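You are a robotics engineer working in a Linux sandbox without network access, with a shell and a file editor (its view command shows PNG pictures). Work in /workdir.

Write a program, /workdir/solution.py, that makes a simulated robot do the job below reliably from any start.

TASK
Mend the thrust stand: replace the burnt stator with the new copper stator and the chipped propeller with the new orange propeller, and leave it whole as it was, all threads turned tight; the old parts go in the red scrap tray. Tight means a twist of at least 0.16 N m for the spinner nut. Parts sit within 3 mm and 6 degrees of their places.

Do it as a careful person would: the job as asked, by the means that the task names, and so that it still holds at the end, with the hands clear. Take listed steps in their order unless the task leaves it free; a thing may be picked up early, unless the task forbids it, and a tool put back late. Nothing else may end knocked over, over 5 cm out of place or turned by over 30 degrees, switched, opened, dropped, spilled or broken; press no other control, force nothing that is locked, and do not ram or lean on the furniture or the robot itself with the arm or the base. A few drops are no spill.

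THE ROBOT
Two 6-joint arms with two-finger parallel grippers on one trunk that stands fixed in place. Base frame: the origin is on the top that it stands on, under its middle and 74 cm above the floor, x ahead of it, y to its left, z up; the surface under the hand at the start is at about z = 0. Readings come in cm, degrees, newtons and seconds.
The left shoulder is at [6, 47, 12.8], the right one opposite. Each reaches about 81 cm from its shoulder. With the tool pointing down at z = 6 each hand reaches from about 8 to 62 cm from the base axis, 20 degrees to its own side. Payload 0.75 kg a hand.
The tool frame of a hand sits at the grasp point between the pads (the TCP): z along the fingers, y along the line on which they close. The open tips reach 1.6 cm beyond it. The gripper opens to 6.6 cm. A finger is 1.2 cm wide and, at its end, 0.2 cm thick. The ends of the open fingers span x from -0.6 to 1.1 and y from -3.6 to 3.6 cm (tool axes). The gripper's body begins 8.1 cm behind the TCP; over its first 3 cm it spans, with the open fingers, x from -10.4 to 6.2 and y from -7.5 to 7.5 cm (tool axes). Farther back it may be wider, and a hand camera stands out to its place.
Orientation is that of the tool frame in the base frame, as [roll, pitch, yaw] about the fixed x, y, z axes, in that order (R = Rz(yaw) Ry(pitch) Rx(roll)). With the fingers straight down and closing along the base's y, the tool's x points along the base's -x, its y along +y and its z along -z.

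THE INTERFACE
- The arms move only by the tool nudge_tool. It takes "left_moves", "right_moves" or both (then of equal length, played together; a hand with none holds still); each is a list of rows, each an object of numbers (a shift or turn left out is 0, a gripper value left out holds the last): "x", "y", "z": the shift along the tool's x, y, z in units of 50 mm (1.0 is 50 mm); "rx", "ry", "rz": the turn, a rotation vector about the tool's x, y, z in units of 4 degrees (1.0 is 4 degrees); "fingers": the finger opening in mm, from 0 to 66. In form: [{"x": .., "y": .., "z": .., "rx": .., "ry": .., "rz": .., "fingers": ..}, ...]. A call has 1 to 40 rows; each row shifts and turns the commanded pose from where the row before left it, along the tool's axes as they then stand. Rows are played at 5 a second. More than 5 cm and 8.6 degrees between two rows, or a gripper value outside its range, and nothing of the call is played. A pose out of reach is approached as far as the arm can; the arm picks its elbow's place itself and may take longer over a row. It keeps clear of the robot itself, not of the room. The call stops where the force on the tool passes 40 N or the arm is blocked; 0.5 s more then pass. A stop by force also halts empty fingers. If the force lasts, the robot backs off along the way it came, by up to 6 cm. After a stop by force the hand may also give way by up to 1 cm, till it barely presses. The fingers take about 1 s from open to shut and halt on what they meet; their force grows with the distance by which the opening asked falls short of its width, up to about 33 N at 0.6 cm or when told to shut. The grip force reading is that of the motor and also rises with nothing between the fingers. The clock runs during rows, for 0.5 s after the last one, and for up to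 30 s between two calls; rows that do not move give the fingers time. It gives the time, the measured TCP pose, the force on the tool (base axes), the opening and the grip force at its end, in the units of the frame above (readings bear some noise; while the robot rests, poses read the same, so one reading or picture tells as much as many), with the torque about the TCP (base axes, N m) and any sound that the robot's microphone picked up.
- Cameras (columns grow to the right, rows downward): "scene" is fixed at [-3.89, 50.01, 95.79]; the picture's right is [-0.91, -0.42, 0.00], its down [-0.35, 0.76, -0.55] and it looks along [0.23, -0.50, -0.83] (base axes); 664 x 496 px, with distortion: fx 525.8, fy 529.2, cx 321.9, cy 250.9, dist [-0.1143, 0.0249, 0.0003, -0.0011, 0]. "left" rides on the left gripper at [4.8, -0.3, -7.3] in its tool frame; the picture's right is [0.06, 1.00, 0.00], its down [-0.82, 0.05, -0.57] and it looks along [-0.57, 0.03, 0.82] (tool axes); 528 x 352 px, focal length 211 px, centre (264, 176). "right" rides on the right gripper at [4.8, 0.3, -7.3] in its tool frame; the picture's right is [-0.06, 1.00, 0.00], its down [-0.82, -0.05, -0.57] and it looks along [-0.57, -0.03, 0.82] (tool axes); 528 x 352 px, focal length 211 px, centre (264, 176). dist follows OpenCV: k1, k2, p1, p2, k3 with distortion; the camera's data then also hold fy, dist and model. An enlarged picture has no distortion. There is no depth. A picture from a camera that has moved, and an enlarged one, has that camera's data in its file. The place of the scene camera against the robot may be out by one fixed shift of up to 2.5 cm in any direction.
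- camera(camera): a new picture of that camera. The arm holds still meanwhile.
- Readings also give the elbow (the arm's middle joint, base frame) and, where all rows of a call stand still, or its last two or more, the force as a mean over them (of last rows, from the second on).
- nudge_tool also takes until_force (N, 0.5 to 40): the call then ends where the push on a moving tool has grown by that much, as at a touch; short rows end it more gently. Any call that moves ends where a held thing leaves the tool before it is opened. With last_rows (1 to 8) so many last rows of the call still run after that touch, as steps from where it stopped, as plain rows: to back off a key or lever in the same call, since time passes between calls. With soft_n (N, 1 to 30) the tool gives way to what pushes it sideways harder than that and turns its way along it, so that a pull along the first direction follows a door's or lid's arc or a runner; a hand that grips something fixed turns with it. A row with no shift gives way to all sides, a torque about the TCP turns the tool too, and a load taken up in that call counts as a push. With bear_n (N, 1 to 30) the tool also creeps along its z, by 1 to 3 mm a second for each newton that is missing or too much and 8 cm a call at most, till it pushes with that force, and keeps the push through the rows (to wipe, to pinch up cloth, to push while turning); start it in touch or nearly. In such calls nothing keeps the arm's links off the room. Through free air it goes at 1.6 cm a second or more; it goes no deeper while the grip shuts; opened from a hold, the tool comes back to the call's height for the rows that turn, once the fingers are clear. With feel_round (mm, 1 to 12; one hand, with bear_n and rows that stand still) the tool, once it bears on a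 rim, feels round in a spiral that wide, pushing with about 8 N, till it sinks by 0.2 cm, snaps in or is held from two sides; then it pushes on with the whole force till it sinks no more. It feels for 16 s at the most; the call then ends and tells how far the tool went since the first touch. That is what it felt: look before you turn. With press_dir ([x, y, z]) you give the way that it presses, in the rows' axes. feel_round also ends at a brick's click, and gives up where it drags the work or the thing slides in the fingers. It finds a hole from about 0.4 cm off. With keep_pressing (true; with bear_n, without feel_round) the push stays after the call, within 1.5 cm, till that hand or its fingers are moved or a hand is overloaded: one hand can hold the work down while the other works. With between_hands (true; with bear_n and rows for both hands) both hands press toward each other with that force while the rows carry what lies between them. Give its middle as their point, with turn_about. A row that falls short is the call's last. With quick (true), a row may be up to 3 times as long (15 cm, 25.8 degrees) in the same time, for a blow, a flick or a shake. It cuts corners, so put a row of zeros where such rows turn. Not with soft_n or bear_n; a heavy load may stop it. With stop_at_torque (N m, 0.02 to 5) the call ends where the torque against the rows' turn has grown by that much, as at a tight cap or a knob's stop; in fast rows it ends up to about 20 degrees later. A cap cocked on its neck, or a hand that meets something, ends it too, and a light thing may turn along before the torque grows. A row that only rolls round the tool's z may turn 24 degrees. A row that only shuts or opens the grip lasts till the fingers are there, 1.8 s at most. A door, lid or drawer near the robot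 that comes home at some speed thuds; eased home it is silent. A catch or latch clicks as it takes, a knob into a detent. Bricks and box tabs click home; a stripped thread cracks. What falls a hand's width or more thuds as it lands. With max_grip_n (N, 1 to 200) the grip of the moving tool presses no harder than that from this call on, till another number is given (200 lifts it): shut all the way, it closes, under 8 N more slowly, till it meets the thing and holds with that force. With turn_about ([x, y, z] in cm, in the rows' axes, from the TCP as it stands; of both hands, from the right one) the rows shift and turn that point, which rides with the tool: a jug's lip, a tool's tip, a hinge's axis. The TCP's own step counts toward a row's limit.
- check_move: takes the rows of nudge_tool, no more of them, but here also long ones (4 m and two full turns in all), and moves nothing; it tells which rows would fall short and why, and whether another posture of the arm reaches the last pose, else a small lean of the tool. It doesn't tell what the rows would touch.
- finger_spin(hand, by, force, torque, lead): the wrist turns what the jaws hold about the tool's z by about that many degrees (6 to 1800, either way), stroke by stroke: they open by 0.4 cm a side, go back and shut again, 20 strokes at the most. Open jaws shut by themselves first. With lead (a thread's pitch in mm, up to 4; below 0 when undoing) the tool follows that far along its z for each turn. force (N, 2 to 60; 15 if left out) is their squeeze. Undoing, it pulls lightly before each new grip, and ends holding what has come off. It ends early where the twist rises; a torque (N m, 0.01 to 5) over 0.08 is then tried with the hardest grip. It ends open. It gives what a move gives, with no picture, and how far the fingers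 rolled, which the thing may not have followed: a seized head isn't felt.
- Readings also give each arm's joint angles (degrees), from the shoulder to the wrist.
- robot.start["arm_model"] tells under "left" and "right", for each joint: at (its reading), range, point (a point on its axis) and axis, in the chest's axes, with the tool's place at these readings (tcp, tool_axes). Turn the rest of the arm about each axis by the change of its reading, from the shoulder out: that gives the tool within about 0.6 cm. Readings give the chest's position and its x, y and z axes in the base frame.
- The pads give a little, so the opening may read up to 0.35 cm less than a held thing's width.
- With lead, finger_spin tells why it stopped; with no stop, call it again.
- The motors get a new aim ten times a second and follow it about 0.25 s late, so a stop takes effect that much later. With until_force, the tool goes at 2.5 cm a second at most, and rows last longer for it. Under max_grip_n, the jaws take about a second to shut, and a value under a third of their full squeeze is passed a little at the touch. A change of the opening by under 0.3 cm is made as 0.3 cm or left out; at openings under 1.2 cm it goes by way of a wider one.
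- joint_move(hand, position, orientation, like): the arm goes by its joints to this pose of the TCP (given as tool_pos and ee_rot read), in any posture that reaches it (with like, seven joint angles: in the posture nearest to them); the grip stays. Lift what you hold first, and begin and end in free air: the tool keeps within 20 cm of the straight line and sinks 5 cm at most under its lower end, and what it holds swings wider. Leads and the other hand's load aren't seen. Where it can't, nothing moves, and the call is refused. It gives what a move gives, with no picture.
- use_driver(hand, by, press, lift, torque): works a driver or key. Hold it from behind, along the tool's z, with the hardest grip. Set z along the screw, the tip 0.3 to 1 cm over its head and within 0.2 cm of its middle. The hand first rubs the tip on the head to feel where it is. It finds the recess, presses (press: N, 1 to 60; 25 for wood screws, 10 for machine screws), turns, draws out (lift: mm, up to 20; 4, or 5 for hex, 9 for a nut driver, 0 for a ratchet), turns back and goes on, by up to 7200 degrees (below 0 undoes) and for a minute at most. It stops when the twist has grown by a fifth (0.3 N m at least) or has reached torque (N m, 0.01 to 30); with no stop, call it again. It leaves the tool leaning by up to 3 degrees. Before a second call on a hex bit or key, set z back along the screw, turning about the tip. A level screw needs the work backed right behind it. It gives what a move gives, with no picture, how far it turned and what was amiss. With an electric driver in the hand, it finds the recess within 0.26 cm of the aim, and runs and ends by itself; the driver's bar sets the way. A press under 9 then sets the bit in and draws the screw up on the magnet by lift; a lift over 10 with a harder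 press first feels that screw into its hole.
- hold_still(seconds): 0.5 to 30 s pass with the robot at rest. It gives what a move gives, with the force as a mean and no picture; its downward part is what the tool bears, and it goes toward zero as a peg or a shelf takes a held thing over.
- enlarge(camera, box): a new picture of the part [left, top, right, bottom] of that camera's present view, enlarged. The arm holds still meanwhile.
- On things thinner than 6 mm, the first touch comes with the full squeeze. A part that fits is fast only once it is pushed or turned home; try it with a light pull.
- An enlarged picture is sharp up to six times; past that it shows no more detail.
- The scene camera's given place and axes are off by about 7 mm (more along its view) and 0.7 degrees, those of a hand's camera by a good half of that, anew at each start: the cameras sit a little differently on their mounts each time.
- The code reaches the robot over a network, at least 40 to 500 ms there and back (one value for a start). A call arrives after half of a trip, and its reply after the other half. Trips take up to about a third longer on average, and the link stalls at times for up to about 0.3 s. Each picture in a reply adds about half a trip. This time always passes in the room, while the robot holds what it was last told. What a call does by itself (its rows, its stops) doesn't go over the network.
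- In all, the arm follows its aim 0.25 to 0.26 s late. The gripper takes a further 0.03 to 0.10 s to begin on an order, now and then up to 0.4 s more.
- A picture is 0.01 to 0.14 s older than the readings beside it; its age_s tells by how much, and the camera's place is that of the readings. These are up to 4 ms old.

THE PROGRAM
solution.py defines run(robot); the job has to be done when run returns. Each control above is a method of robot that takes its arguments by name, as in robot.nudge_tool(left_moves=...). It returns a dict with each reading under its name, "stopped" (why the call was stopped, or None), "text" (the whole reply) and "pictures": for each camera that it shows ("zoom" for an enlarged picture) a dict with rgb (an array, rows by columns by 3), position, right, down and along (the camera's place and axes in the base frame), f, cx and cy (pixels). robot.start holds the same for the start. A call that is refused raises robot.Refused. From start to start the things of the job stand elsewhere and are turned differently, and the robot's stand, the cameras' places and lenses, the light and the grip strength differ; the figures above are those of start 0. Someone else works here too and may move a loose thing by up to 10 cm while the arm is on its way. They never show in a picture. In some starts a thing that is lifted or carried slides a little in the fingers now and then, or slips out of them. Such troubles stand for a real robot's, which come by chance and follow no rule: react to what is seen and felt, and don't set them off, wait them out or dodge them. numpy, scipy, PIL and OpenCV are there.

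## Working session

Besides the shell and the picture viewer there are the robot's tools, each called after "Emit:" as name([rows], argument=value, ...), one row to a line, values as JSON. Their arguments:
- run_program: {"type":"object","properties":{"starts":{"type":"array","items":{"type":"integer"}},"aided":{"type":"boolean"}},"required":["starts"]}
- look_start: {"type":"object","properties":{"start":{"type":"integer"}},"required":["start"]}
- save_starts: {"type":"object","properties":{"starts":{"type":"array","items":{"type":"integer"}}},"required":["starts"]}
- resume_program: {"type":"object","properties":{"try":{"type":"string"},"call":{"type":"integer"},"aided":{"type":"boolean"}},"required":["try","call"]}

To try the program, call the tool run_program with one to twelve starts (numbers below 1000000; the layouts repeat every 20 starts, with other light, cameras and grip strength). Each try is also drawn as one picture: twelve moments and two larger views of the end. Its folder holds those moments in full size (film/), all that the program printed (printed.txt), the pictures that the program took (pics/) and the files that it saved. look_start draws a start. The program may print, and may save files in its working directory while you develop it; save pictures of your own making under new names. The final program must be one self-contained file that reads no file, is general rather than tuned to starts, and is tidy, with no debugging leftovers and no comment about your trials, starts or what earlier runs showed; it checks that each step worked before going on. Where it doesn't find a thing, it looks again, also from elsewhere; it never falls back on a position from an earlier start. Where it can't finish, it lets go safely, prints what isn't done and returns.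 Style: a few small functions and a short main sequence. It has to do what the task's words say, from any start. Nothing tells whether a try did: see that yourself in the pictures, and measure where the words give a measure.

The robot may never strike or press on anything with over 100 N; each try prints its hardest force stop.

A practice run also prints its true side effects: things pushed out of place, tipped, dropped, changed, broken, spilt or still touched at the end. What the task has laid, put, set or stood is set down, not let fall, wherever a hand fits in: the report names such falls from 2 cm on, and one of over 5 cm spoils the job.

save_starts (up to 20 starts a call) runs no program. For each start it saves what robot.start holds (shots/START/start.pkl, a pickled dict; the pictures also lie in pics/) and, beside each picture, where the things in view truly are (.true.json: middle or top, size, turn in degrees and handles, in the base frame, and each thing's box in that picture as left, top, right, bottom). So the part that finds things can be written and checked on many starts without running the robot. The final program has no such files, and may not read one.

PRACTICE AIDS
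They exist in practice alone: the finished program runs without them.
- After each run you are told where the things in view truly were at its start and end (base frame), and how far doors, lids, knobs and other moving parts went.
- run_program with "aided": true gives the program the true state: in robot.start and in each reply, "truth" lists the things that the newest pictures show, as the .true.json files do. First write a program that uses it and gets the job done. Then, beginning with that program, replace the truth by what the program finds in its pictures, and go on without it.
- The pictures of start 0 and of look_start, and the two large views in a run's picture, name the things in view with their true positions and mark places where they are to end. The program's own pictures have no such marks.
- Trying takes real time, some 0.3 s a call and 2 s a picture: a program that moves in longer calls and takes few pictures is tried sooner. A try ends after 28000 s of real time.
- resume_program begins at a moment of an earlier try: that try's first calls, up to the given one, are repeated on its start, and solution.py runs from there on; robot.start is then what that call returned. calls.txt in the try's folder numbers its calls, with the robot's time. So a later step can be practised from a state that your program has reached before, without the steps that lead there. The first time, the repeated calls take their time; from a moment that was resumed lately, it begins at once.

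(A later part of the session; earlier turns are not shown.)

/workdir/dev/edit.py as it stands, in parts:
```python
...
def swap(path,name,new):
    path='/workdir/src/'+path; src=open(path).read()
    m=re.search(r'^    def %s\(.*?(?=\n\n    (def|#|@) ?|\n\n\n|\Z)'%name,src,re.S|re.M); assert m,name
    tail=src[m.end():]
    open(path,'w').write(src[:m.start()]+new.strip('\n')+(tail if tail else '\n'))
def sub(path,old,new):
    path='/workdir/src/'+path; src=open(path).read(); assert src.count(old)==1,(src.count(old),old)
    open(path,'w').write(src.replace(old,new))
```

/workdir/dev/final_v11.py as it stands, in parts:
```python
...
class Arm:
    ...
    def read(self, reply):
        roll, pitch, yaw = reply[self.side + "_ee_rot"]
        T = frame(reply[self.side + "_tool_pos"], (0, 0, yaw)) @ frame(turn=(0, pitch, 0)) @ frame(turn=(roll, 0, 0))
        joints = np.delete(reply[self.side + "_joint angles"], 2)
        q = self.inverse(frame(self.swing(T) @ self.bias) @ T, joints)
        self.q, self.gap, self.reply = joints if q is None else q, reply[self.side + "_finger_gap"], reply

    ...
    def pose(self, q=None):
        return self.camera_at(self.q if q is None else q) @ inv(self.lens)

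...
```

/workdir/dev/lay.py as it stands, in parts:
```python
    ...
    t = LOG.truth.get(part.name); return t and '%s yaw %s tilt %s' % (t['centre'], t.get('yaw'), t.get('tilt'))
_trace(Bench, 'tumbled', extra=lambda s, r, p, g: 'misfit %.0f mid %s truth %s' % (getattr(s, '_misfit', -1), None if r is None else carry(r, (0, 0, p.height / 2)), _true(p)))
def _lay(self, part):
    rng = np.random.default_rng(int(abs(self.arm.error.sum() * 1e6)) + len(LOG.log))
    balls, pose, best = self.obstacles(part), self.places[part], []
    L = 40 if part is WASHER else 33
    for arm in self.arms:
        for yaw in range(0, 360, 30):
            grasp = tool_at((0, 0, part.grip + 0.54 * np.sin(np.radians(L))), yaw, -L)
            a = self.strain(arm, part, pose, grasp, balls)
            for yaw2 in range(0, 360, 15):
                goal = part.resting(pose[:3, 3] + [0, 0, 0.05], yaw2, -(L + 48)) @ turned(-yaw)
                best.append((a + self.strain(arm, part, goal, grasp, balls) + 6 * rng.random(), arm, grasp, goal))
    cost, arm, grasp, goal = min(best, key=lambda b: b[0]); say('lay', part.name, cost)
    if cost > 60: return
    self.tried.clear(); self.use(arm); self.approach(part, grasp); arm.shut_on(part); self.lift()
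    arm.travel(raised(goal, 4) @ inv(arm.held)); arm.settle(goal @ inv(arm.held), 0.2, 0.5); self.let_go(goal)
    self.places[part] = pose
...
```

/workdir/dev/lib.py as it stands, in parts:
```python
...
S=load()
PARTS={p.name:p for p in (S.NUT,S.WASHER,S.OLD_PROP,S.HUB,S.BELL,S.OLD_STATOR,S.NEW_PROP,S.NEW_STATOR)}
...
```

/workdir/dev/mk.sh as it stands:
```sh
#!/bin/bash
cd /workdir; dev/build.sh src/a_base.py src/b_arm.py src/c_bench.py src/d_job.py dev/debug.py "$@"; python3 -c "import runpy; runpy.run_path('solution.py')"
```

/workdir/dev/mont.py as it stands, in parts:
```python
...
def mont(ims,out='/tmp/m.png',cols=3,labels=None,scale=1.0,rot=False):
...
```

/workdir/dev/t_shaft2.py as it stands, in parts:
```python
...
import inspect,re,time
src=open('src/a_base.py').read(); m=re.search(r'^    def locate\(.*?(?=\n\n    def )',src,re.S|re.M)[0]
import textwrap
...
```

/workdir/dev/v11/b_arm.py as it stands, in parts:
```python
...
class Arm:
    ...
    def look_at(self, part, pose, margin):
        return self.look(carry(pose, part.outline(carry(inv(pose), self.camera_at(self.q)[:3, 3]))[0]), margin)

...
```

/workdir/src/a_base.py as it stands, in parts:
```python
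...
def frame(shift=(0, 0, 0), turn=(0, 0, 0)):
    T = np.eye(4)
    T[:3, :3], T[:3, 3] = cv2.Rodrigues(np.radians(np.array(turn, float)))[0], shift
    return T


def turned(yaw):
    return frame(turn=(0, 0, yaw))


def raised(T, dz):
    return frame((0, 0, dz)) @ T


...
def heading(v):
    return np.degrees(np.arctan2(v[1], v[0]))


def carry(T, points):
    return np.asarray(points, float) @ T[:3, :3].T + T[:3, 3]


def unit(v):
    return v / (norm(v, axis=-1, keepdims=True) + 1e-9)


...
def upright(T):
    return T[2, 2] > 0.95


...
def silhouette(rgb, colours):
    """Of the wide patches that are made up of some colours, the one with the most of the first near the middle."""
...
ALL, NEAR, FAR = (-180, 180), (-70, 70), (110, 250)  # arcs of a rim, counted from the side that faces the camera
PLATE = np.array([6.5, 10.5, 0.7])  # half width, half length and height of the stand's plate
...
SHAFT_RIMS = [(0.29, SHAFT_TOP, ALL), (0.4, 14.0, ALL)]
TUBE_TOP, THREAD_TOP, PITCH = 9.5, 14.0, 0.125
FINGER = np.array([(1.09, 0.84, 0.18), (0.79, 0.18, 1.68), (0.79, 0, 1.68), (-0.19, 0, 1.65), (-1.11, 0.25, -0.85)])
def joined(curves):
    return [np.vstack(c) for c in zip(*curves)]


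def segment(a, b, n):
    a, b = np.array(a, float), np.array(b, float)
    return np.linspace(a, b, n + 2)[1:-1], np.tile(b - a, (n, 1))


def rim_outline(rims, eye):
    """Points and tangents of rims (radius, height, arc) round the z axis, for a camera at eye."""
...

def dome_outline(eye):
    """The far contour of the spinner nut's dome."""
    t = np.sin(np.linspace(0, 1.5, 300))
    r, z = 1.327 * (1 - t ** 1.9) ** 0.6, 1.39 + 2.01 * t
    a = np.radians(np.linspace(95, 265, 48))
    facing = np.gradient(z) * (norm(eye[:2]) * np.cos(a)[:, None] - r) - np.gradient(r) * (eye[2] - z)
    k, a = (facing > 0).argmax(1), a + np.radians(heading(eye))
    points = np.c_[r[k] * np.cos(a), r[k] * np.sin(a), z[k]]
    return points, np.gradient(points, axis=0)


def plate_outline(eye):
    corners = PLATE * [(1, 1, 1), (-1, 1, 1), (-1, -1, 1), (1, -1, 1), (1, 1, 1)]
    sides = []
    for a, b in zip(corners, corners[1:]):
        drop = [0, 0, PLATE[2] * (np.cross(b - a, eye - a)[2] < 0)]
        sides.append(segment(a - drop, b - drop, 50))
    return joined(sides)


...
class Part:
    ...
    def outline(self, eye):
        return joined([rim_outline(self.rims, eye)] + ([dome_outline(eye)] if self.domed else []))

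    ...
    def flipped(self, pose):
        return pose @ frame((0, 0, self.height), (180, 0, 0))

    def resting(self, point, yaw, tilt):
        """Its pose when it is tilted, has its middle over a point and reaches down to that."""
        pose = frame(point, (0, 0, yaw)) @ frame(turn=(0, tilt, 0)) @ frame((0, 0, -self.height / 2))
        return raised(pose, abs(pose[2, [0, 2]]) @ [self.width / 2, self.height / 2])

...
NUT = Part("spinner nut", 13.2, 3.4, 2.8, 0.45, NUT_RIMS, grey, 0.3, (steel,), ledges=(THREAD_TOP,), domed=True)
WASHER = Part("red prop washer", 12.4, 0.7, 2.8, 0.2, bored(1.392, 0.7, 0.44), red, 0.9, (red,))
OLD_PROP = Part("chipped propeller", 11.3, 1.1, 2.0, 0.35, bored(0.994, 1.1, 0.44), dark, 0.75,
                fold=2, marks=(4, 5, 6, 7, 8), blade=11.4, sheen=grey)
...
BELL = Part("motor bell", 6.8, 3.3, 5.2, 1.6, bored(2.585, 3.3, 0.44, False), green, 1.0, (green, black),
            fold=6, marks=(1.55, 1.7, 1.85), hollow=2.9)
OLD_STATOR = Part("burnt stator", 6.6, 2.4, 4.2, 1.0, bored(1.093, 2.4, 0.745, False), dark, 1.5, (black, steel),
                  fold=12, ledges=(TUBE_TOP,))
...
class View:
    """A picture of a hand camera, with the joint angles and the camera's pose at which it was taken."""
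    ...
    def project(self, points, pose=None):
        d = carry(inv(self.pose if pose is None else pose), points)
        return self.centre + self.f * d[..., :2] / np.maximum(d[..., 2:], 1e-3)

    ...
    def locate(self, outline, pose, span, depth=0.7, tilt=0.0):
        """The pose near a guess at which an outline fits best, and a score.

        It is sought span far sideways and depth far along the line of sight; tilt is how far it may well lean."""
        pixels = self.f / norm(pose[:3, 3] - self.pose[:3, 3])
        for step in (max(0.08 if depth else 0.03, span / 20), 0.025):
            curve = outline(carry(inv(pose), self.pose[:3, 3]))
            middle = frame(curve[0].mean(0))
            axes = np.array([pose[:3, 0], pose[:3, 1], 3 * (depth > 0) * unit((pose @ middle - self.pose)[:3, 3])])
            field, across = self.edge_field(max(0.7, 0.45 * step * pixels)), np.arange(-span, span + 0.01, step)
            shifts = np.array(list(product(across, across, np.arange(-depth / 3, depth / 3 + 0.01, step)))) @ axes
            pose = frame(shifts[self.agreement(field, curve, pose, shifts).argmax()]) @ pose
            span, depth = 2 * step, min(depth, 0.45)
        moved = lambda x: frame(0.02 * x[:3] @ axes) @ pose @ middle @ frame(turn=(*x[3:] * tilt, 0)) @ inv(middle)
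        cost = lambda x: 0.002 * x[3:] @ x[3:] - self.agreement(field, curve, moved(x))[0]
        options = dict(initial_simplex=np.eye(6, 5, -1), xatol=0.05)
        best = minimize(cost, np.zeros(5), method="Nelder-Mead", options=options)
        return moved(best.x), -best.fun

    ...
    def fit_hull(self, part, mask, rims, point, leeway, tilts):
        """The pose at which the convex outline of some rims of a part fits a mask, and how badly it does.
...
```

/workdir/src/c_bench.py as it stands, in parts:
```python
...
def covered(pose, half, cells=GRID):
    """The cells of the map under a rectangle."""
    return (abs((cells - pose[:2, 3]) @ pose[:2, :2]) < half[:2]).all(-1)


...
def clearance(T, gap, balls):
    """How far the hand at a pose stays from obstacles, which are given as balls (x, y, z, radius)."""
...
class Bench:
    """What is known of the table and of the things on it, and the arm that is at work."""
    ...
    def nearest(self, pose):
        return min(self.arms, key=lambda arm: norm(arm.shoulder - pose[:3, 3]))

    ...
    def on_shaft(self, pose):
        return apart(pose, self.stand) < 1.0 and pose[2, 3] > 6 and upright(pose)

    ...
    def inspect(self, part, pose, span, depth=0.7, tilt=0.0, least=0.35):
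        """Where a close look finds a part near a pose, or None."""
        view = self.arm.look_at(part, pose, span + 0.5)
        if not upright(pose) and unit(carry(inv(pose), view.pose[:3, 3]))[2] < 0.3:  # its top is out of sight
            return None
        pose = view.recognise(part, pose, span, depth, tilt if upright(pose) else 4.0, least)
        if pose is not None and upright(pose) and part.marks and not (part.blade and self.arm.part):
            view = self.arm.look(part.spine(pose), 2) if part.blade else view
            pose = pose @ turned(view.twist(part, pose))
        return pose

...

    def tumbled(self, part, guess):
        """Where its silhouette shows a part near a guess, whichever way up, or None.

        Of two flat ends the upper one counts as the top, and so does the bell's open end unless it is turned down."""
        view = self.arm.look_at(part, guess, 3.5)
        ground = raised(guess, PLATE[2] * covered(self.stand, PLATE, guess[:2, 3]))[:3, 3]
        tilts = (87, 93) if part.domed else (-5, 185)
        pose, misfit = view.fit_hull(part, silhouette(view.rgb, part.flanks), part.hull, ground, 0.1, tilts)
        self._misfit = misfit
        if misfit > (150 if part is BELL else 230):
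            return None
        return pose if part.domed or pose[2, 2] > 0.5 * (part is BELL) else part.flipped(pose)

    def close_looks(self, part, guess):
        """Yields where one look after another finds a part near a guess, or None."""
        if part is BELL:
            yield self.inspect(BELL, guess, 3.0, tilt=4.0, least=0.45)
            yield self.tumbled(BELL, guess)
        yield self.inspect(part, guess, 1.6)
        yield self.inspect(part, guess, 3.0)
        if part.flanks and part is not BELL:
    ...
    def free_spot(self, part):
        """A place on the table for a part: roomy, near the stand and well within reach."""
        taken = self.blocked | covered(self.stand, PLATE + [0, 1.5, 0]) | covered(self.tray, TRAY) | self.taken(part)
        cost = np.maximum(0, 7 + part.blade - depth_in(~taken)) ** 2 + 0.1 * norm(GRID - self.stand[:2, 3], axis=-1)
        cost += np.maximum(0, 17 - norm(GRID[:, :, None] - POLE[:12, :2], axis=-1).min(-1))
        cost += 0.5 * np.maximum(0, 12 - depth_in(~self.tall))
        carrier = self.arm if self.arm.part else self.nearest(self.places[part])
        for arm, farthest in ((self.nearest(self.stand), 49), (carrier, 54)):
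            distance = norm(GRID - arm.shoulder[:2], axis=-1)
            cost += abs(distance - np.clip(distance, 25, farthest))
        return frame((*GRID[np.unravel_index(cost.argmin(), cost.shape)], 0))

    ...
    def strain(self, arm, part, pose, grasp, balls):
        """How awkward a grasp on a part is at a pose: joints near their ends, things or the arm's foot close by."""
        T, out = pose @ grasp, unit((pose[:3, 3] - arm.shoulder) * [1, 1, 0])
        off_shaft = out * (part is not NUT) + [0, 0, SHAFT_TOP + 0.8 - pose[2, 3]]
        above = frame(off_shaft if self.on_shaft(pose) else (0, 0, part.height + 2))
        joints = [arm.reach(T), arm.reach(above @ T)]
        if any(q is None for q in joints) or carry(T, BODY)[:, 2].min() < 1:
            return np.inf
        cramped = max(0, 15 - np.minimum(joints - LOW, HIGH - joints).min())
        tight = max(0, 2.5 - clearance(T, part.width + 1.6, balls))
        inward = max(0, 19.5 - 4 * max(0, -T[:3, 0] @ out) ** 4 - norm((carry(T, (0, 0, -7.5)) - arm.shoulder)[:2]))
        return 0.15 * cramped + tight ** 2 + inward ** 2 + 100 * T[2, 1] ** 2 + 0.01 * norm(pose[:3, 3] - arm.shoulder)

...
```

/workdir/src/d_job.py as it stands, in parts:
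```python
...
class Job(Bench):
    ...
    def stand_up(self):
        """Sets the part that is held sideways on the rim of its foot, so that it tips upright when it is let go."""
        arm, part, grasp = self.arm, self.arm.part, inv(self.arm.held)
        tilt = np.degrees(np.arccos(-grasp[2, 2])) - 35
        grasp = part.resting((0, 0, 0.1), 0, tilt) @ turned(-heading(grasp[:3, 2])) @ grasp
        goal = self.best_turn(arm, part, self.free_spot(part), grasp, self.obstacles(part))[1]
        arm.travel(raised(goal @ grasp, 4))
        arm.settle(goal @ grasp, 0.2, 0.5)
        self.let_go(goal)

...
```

View /tmp/m.png

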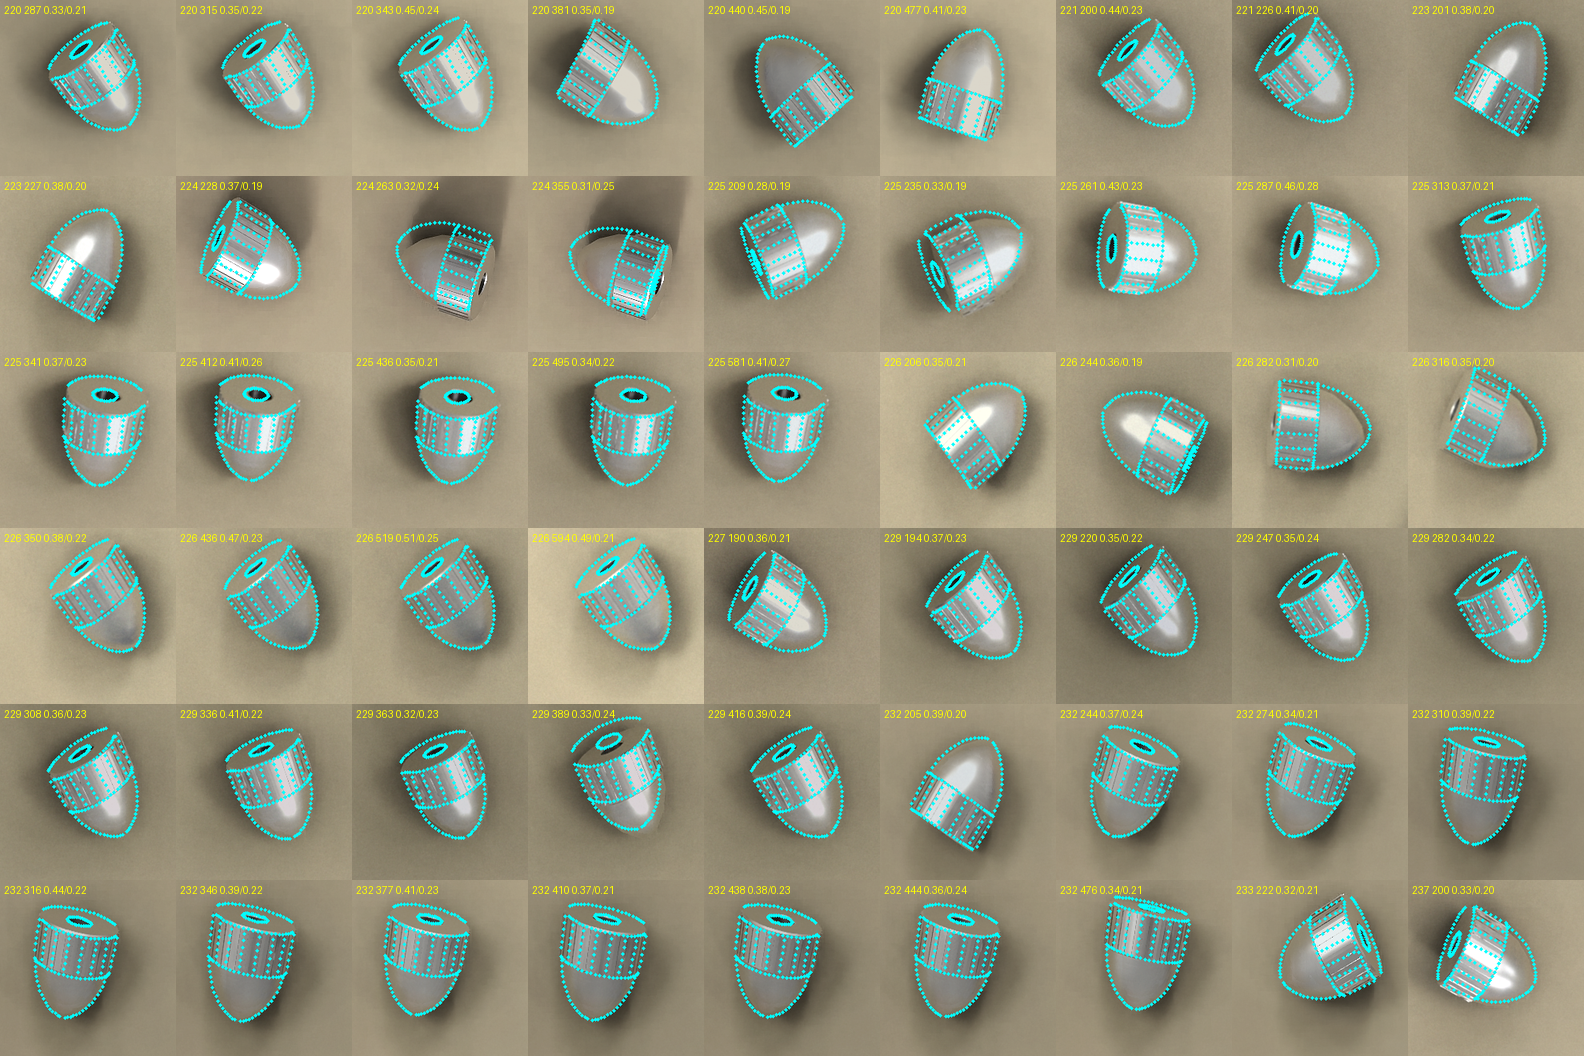

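```bash
cd /workdir && cat dev/edit.py && cp -r src dev/v12a && python3 - <<'EOF'
import sys; sys.path.insert(0,'dev')
from edit import *
A,C,D='src/a_base.py','src/c_bench.py','src/d_job.py'
s=open(A).read(); i=s.index('def dome_outline'); j=s.index('def plate_outline')
s=s[:i]+'''def nut_outline(eye):
    """The contour of the spinner nut's dome; from the side, its knurls and its foot show as well."""
    t = np.sin(np.linspace(0, 1.5, 300))
    r, z = 1.327 * (1 - t ** 1.9) ** 0.6, 1.39 + 2.01 * t
    sight, a = unit(eye - [0, 0, 1.7]), np.radians(np.linspace(2, 178, 48))[:, None]
    across = unit(np.cross(sight, (0, 0, 1)))
    normals = np.cos(a) * across + np.sin(a) * np.cross(across, sight)
    k = (norm(normals[:, :2], axis=1)[:, None] * r + normals[:, 2:] * z).argmax(1)
    dome = np.c_[r[k, None] * unit(normals[:, :2]), z[k]], np.cross(normals, sight)
    knurl = [carry(turned(heading(eye) + turn), [(1.39, 0, 0), (1.39, 0, 1.39)]) for turn in range(-84, 85, 24)]
    knurls, foot = [segment(*ends, 8) for ends in knurl], [rim_outline([(1.39, 0, FAR), (0.42, 0, ALL)], eye)]
    return joined([dome] + knurls * int(sight[2] < 0.6) + foot * int(sight[2] < -0.15))


'''+s[j:]
open(A,'w').write(s)
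sub(A,'[dome_outline(eye)]','[nut_outline(eye)]')
sub(A,"0.9, (red,))","0.9, (red, steel))")
sub(A,'''            axes = np.array([pose[:3, 0], pose[:3, 1], 3 * (depth > 0) * unit((pose @ middle - self.pose)[:3, 3])])
''','''            sight = unit((pose @ middle - self.pose)[:3, 3])
            plane = pose if abs(sight @ pose[:3, 2]) > 0.6 else np.eye(4)
            axes = np.array([plane[:3, 0], plane[:3, 1], 3 * (depth > 0) * sight])
''')
EOF
cat > dev/t_dome.py <<'EOF'
import sys; sys.path.insert(0,'/workdir/dev')
from lib import *
import runpy
O=runpy.run_path('/workdir/dev/final_v11.py')
from scipy.spatial.distance import cdist
for eye in ([4.8,0.3,9.4],[4.8,0,14],[0.5,0.1,25],[10,3,27],[18,0,27],[9,0,14]):
    eye=np.array(eye,float); a=O['dome_outline'](eye)[0]; b=S.nut_outline(eye)[0]
    pr=lambda p:S.unit(p-eye)*np.linalg.norm(eye-[0,0,1.7])
    fine=np.vstack([np.linspace(p,q,20) for p,q in zip(a,a[1:])])
    d=cdist(pr(b),pr(fine)).min(1); print(eye,len(b),d.round(3)[[0,1,2,3,10,24]],np.linalg.norm(pr(a)-pr(b[::-1]),axis=1).round(2)[[0,10,24,40]],np.linalg.norm(pr(a)-pr(b),axis=1).round(2)[[0,10,24,40]])
EOF
python3 dev/t_dome.py
```

```text
import re
def swap(path,name,new):
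    path='/workdir/src/'+path; src=open(path).read()
    m=re.search(r'^    def %s\(.*?(?=\n\n    (def|#|@) ?|\n\n\n|\Z)'%name,src,re.S|re.M); assert m,name
    tail=src[m.end():]
    open(path,'w').write(src[:m.start()]+new.strip('\n')+(tail if tail else '\n'))
def sub(path,old,new):
    path='/workdir/src/'+path; src=open(path).read(); assert src.count(old)==1,(src.count(old),old)
    open(path,'w').write(src.replace(old,new))
[4.8 0.3 9.4] 48 [0.31 0.21 0.11 0.02 0.02 0.03] [0.31 0.33 0.03 0.37] [2.56 1.74 0.07 2.09]
[ 4.8  0.  14. ] 48 [0.17 0.08 0.01 0.01 0.01 0.01] [0.17 0.16 0.01 0.18] [2.59 1.89 0.08 2.2 ]
[ 0.5  0.1 25. ] 48 [0.07 0.   0.   0.   0.   0.  ] [0.07 0.04 0.   0.05] [2.61 2.   0.08 2.28]
[10.  3. 27.] 48 [0.13 0.04 0.   0.   0.   0.  ] [0.13 0.13 0.01 0.15] [2.62 1.91 0.08 2.23]
[18.  0. 27.] 48 [0.18 0.08 0.   0.   0.   0.  ] [0.18 0.25 0.01 0.28] [2.62 1.76 0.06 2.12]
[ 9.  0. 14.] 48 [0.26 0.16 0.05 0.01 0.01 0.01] [0.26 0.32 0.01 0.35] [2.6  1.72 0.06 2.08]Traceback (most recent call last):
  File "<stdin>", line 21, in <module>
  File "/workdir/dev/edit.py", line 8, in sub
    path='/workdir/src/'+path; src=open(path).read(); assert src.count(old)==1,(src.count(old),old)
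                                   ~~~~^^^^^^
FileNotFoundError: [Errno 2] No such file or directory: '/workdir/src/src/a_base.py'
```

```bash
cd /workdir && python3 - <<'EOF'
import sys; sys.path.insert(0,'dev')
from edit import *
A,C,D='a_base.py','c_bench.py','d_job.py'
s=open('src/'+A).read(); i=s.index('def nut_outline'); j=s.index('def plate_outline')
s=s[:i]+'''def nut_outline(eye):
    """The contour of the spinner nut's dome; from the side, its knurls and its foot show as well."""
    t = np.sin(np.linspace(0, 1.5, 300))
    r, z = 1.327 * (1 - t ** 1.9) ** 0.6, 1.39 + 2.01 * t
    sight, across = unit(eye - [0, 0, 1.7]), unit(np.cross(eye, (0, 0, 1)))
    normals = np.array([np.cos(a) * across + np.sin(a) * np.cross(across, sight) for a in np.linspace(0.1, 3.04, 48)])
    for _ in range(3):
        k = (norm(normals[:, :2], axis=1)[:, None] * r + normals[:, 2:] * z).argmax(1)
        points = np.c_[r[k, None] * unit(normals[:, :2]), z[k]]
        tangents = unit(np.cross(normals, points - eye))
        normals = np.cross(points - eye, tangents)
    knurls = [carry(turned(heading(eye) + turn), [(1.39, 0, 0), (1.39, 0, 1.39)]) for turn in range(-84, 85, 24)]
    flank, foot = [segment(*ends, 8) for ends in knurls], [rim_outline([(1.39, 0, FAR), (0.42, 0, ALL)], eye)]
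    return joined([(points, tangents)] + flank * int(sight[2] < 0.55) + foot * int(sight[2] < -0.15))


'''+s[j:]
open('src/'+A,'w').write(s)
sub(A,'[dome_outline(eye)]','[nut_outline(eye)]')
sub(A,"0.9, (red,))","0.9, (red, steel))")
sub(A,'''            axes = np.array([pose[:3, 0], pose[:3, 1], 3 * (depth > 0) * unit((pose @ middle - self.pose)[:3, 3])])
''','''            sight = unit((pose @ middle - self.pose)[:3, 3])
            plane = pose if abs(sight @ pose[:3, 2]) > 0.6 else np.eye(4)
            axes = np.array([plane[:3, 0], plane[:3, 1], 3 * (depth > 0) * sight])
''')
swap(C,'tumbled','''
    def tumbled(self, part, guess):
        """Where its silhouette shows a part on its side near a guess, or the bell whichever way up; else None.

        Of two flat ends the upper one counts as the top, and so does the bell's open end unless it is turned down."""
        view = self.arm.look_at(part, guess, 3.5)
        ground = raised(guess, PLATE[2] * covered(self.stand, PLATE, guess[:2, 3]))[:3, 3]
        tilts, limit = ((-5, 185), 150) if part is BELL else ((87, 93), 300)
        pose, misfit = view.fit_hull(part, silhouette(view.rgb, part.flanks), part.hull, ground, 0.1, tilts)
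        self._misfit = misfit
        if misfit > limit:
            return None
        if part is NUT:  # it mirrors the table, so only its edges tell which way it points
            ground[:2] = carry(pose, (0, 0, NUT.height / 2))[:2]
            ways = (raised(NUT.resting(ground, yaw, 100), -0.35) for yaw in range(0, 360, 10))
            pose, score = max((view.locate(NUT.outline, way, 0.7, 0.2, 4.0) for way in ways), key=lambda fit: fit[1])
            self._score = score
            return pose if score > 0.3 else None
        return pose if pose[2, 2] > 0.5 * (part is BELL) else part.flipped(pose)
''')
sub(C,'''        if not upright(pose) and unit(carry(inv(pose), view.pose[:3, 3]))[2] < 0.3:  # its top is out of sight
''','''        if not (upright(pose) or part.domed or unit(carry(inv(pose), view.pose[:3, 3]))[2] > 0.3):  # its top is hidden
''')
sub(C,'''        for arm, farthest in ((self.nearest(self.stand), 49), (carrier, 54)):
''','''        taker = self.nearest(self.tray if part in (OLD_PROP, OLD_STATOR) else self.stand)
        for arm, farthest in ((taker, 49), (carrier, 54)):
''')
sub(C,'''        tight = max(0, 2.5 - clearance(T, part.width + 1.6, balls))
''','''        column = [] if self.on_shaft(pose) else [np.c_[carry(self.stand, COLUMN[:, :3]), COLUMN[:, 3]]]
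        tight = max(0, 2.5 - clearance(T, part.width + 1.6, np.vstack([balls] + column)))
''')
sub(D,"tilt = np.degrees(np.arccos(-grasp[2, 2])) - 35","tilt = np.degrees(np.arccos(-grasp[2, 2])) - 40")
EOF
python3 dev/t_dome.py; ls shots | head -3
```

```text
[4.8 0.3 9.4] 48 [0.15 0.05 0.   0.   0.   0.  ] [0.15 0.2  0.01 0.22] [2.56 1.66 0.06 2.02]
[ 4.8  0.  14. ] 48 [0.05 0.   0.   0.   0.   0.  ] [0.04 0.07 0.   0.08] [2.58 1.84 0.07 2.15]
[ 0.5  0.1 25. ] 48 [0. 0. 0. 0. 0. 0.] [0.02 0.01 0.   0.01] [2.61 1.97 0.08 2.25]
[10.  3. 27.] 48 [0.02 0.   0.   0.   0.   0.  ] [0.02 0.06 0.   0.06] [2.61 1.86 0.07 2.18]
[18.  0. 27.] 48 [0.07 0.   0.   0.   0.   0.  ] [0.06 0.17 0.01 0.17] [2.61 1.7  0.06 2.07]
[ 9.  0. 14.] 48 [0.12 0.01 0.   0.   0.   0.  ] [0.12 0.21 0.01 0.23] [2.58 1.64 0.06 2.02]
0
1
10
```

View /workdir/runs/051_start224/film/10_2361s.png

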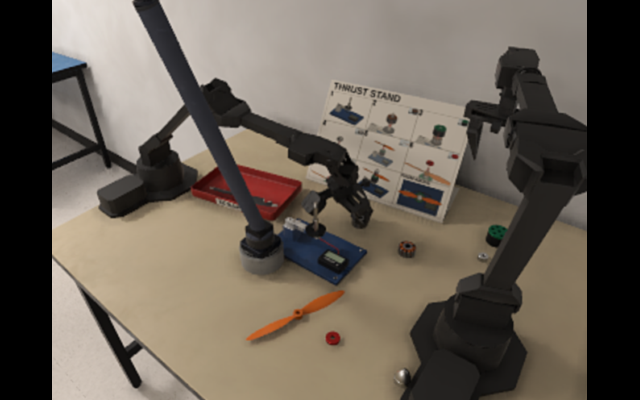

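```bash
cd /workdir && export OMP_NUM_THREADS=1 OPENBLAS_NUM_THREADS=1; python3 - <<'EOF'
import sys; sys.path.insert(0,'dev')
from edit import *
A,C,D='a_base.py','c_bench.py','d_job.py'
sub(A,'''TUBE_TOP, THREAD_TOP''','''COLUMN = np.array([(0, 0, z, 2.5 if z < 6 else 0.8) for z in range(4, 15)])  # balls round the motor's mount and shaft
TUBE_TOP, THREAD_TOP''')
sub(C,'''        column = [] if self.on_shaft(pose) else [np.c_[carry(self.stand, COLUMN[:, :3]), COLUMN[:, 3]]]
        tight = max(0, 2.5 - clearance(T, part.width + 1.6, np.vstack([balls] + column)))
''','''        balls = balls if self.on_shaft(pose) else np.vstack([balls, COLUMN + [*self.stand[:3, 3], 0]])
        tight = max(0, 2.5 - clearance(T, part.width + 1.6, balls))
''')
EOF
cat > dev/t_side4.py <<'EOF'
"""Bench.tumbled on cached views"""
import sys; sys.path.insert(0,'/workdir/dev')
from t_side import *
import time
def go(c):
    run,k,name,guess,pic,gains,pose,t,stand=c; part=PARTS[name]; v=S.View(pic,gains,None,pose)
    class A: look_at=lambda s,*a: v
    b=S.Bench.__new__(S.Bench); b.arm=A(); b.stand=stand; b._score=-1; t0=time.time(); P=b.tumbled(part,S.frame(guess)); dt=time.time()-t0
    im=np.clip(v.rgb,0,255).astype(np.uint8)
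    if P is not None:
        pts=part.outline(S.carry(np.linalg.inv(P),pose[:3,3]))[0] if part.domed else S.rim_outline(part.hull,np.ones(3))[0]
        for u in v.project(S.carry(P,pts)): cv2.circle(im,(int(u[0]),int(u[1])),2,(0,255,255),-1)
    there=np.linalg.norm(np.array(t['centre'])[:2]-guess[:2])<5.5
    return P is not None,there,name,b._misfit,b._score,'%s %d %s %.0f %.2f'%(run[-3:],k,name.split()[-1],b._misfit,b._score),im[30:-30,100:-100],dt
if __name__=='__main__':
    C=sum(map(cases,sys.argv[1:]),[]); C=[c for c in C if PARTS[c[2]].flanks]
    with Pool(2) as p: R=p.map(go,C)
    for name in PARTS:
        r=[x for x in R if x[2]==name]
        if r: print(name,'found',sum(x[0] for x in r),'worst',sorted(round(x[3]) for x in r if x[0])[-4:],'scores',sorted(round(x[4],2) for x in r if x[0])[:4],'| rejected',len(r)-sum(x[0] for x in r),sorted(round(min(9999,x[3])) for x in r if not x[0])[:5],'time %.1f'%max(x[7] for x in r))
    show=[x for x in R if x[0]!=x[1]][:20]+sorted([x for x in R if x[0] and x[1]],key=lambda x:-x[3])[:8]+[x for x in R if x[0] and 'washer' in x[2]][:8]
    mont([r[6] for r in show],'/tmp/m.png',9,[('+' if r[0] else '-')+r[5] for r in show],0.55)
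EOF
time python3 dev/t_side4.py $(cd runs; ls -d 051_*) 027_start175 027_start178 027_start181
```

```text
spinner nut found 57 worst [249, 251, 264, 266] scores [np.float64(0.31), np.float64(0.32), np.float64(0.32), np.float64(0.32)] | rejected 95 [110, 118, 136, 141, 144] time 8.0
red prop washer found 13 worst [90, 91, 99, 299] scores [-1, -1, -1, -1] | rejected 52 [302, 304, 966, 1091, 1362] time 2.2
knurled drive hub found 15 worst [146, 159, 174, 183] scores [-1, -1, -1, -1] | rejected 28 [519, 527, 558, 562, 567] time 1.7
burnt stator found 23 worst [134, 134, 134, 138] scores [-1, -1, -1, -1] | rejected 0 [] time 1.0
new copper stator found 12 worst [119, 126, 128, 143] scores [-1, -1, -1, -1] | rejected 1 [4413] time 1.2
real	5m23.917s
user	10m5.438s
sys	0m1.307s
```

View /tmp/m.png

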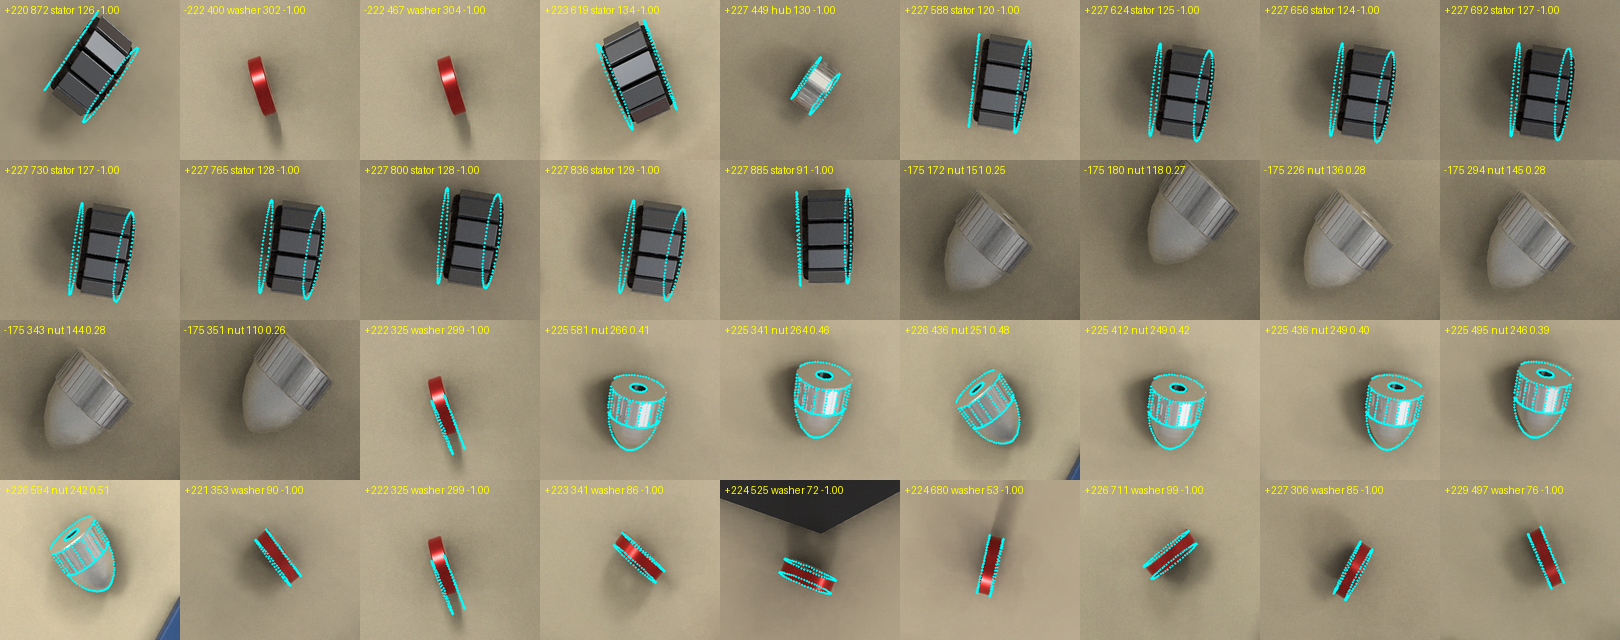

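```bash
cd /workdir && export OMP_NUM_THREADS=1 OPENBLAS_NUM_THREADS=1; python3 - <<'EOF'
import sys; sys.path.insert(0,'dev')
from edit import *
A,C,D='a_base.py','c_bench.py','d_job.py'
sub(A,"0.9, (red, steel))","0.9, (red, warm))")
sub(C,"score > 0.3 else None","score > 0.15 else None")
EOF
sed -i 's/if PARTS\[c\[2\]\].flanks\]/if PARTS[c[2]].flanks and (c[0][:3]=="027" or "washer" in c[2])]/; s/show=\[x for x in R if x\[0\]!=x\[1\]\]\[:20\].*/show=[x for x in R if x[0]][:45]/' dev/t_side4.py; time python3 dev/t_side4.py $(cd runs; ls -d 051_*) 027_start175 027_start178 027_start181
```

```text
spinner nut found 12 worst [151, 151, 184, 213] scores [np.float64(0.19), np.float64(0.25), np.float64(0.26), np.float64(0.27)] | rejected 16 [541, 547, 551, 671, 922] time 7.9
red prop washer found 15 worst [39, 41, 41, 45] scores [-1, -1, -1, -1] | rejected 50 [984, 1115, 1375, 1528, 1606] time 2.0
knurled drive hub found 4 worst [77, 79, 79, 84] scores [-1, -1, -1, -1] | rejected 28 [519, 527, 558, 562, 567] time 1.6
real	1m33.635s
user	2m57.959s
sys	0m2.559s
```

View /tmp/m.png

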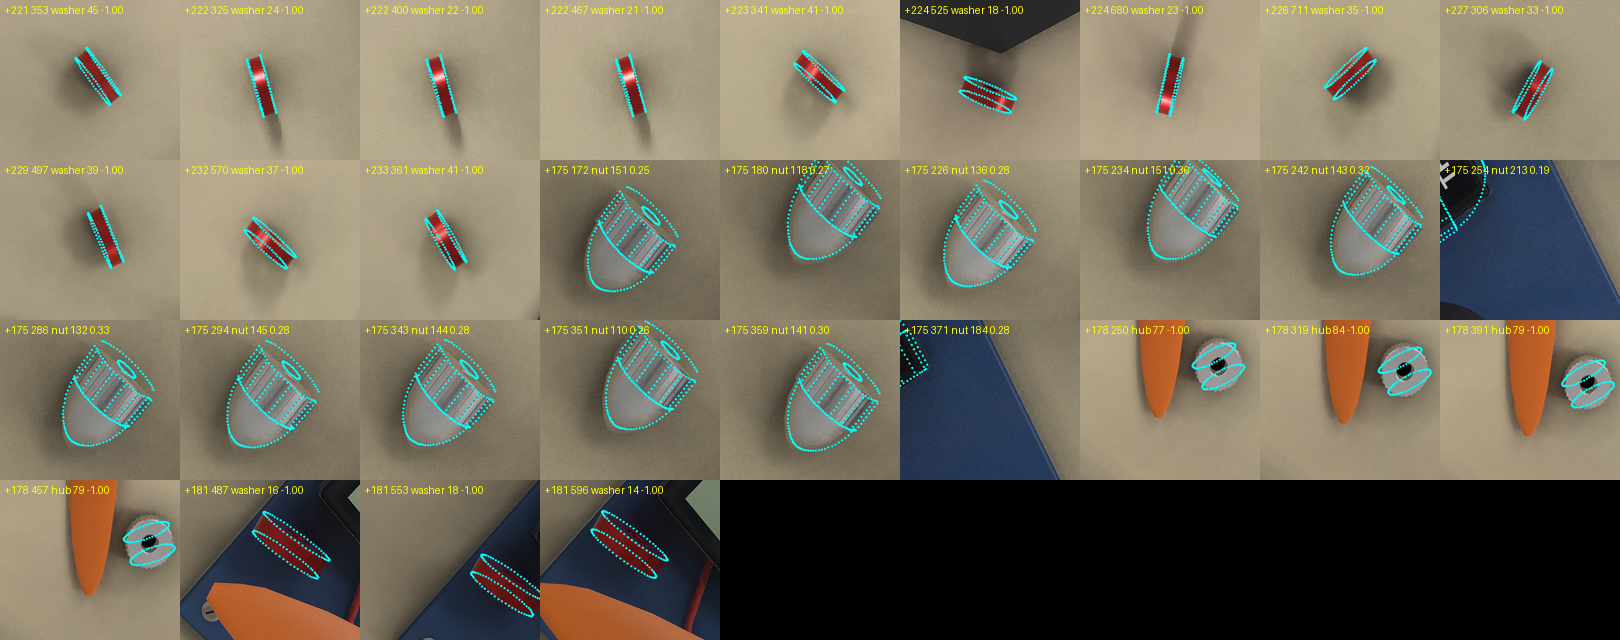

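```bash
cd /workdir && sed -i 's/score > 0.15 else None/score > 0.24 else None/' src/c_bench.py && cat dev/drop3.py dev/drop4.py dev/flip.py && sed -i "s/'misfit %.0f mid %s truth %s' % (getattr(s, '_misfit', -1),/'misfit %.0f %.2f mid %s truth %s' % (getattr(s, '_misfit', -1), getattr(s, '_score', -1),/; s/if cost > 60: return/if cost > 11: return/" dev/lay.py && dev/mk.sh dev/lay.py
```

```text
# ---- dev: emulated slips of random parts at random moments of a carry ----
_trace(Job, 'turn_over', True); _trace(Job, 'overturned', extra=lambda s, r: 'truth %s' % LOG.truth.get('motor bell'))
_follow, _S = Arm.follow, {}
def _follow2(self, path, free=True):
    if self.part and not _S:
        rng = np.random.default_rng(int(abs(self.error.sum() * 1e6)))
        _S.update(rng=rng, parts=list(rng.choice([NUT, WASHER, OLD_PROP, HUB, OLD_STATOR, NEW_PROP, NEW_STATOR, WASHER, HUB, NUT], 2, replace=False)))
    if self.part and self.part in _S['parts'] and free and len(path) > 3 and self.load()[2, 3] > 1.0:
        if _S['rng'].random() < 0.22:
            k = int(_S['rng'].integers(1, len(path))); part = self.part; _S['parts'].remove(part)
            _follow(self, path[:k], False); where = self.load()[:3, 3].round(1)
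            self.fingers(part.width + 1.6); self.robot.hold_still(seconds=1)
            raise Lost('emulated slip of the %s at %s' % (part.name, where))
    return _follow(self, path, free)
Arm.follow = _follow2


# ---- dev: emulated slips of the bell at random moments of a carry ----
_trace(Job, 'turn_over', True); _trace(Job, 'overturned', extra=lambda s, r: 'truth %s' % LOG.truth.get('motor bell'))
_trace(Bench, 'confirm_hanging', extra=lambda s, r: '%s truth %s' % (_fmt(s.places[BELL] @ frame((0, 0, 1.65))), LOG.truth.get('motor bell')))
_nudge, _S = Arm.nudge, {}
def _nudge2(self, rows, **k):
    if self.part and not _S:
        rng = np.random.default_rng(int(abs(self.error.sum() * 1e6))); _S.update(rng=rng, left=2, wait=rng.integers(3, 24), grip=None)
    if self.part is BELL and _S['left'] and len(rows) > 2 and (self.load()[2, 3] > 13.5 or (not _J[0].on_shaft(self.load()) and self.load()[2, 3] > 1.2)) and _J[0].step_no != _S['grip']:
        if _S['wait'] < len(rows):
            n = int(_S['wait']); _S.update(left=_S['left'] - 1, wait=_S['rng'].integers(3, 24), grip=_J[0].step_no); self.part = None
            rows = [dict(r) for r in rows[:n + 3]]; rows[n]['fingers'] = 66
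            _nudge(self, rows); self.aim, self.way = self.q, np.zeros(6); self.robot.hold_still(seconds=1)
            raise Lost('emulated slip at %s' % carry(self.pose(), TIP).round())
        _S['wait'] -= len(rows)
    return _nudge(self, rows, **k)
Arm.nudge = _nudge2
_J = []; _bring = Job.bring
def _bring2(self, part, spot, put):
    _J[:] = [self]; self.step_no = (part.name, spot.__name__)
    return _bring(self, part, spot, put)
Job.bring = _bring2


# ---- dev: turn the bell upside down once it has been put aside ----
_trace(Job, 'turn_over', True); _trace(Job, 'overturned', extra=lambda s, r: 'truth %s' % LOG.truth.get('motor bell'))
_aside = Job.put_aside
def _aside2(self, part):
    _aside(self, part)
    if part is BELL and not getattr(self, '_flipped', 0):
        self._flipped = 1
        self.turn_over(); self.unload()
        pick = self.pick
        def _pick(*a):
            self.pick = pick; raise Lost('emulated')
        self.pick = _pick
        _aside(self, part)
Job.put_aside = _aside2
```

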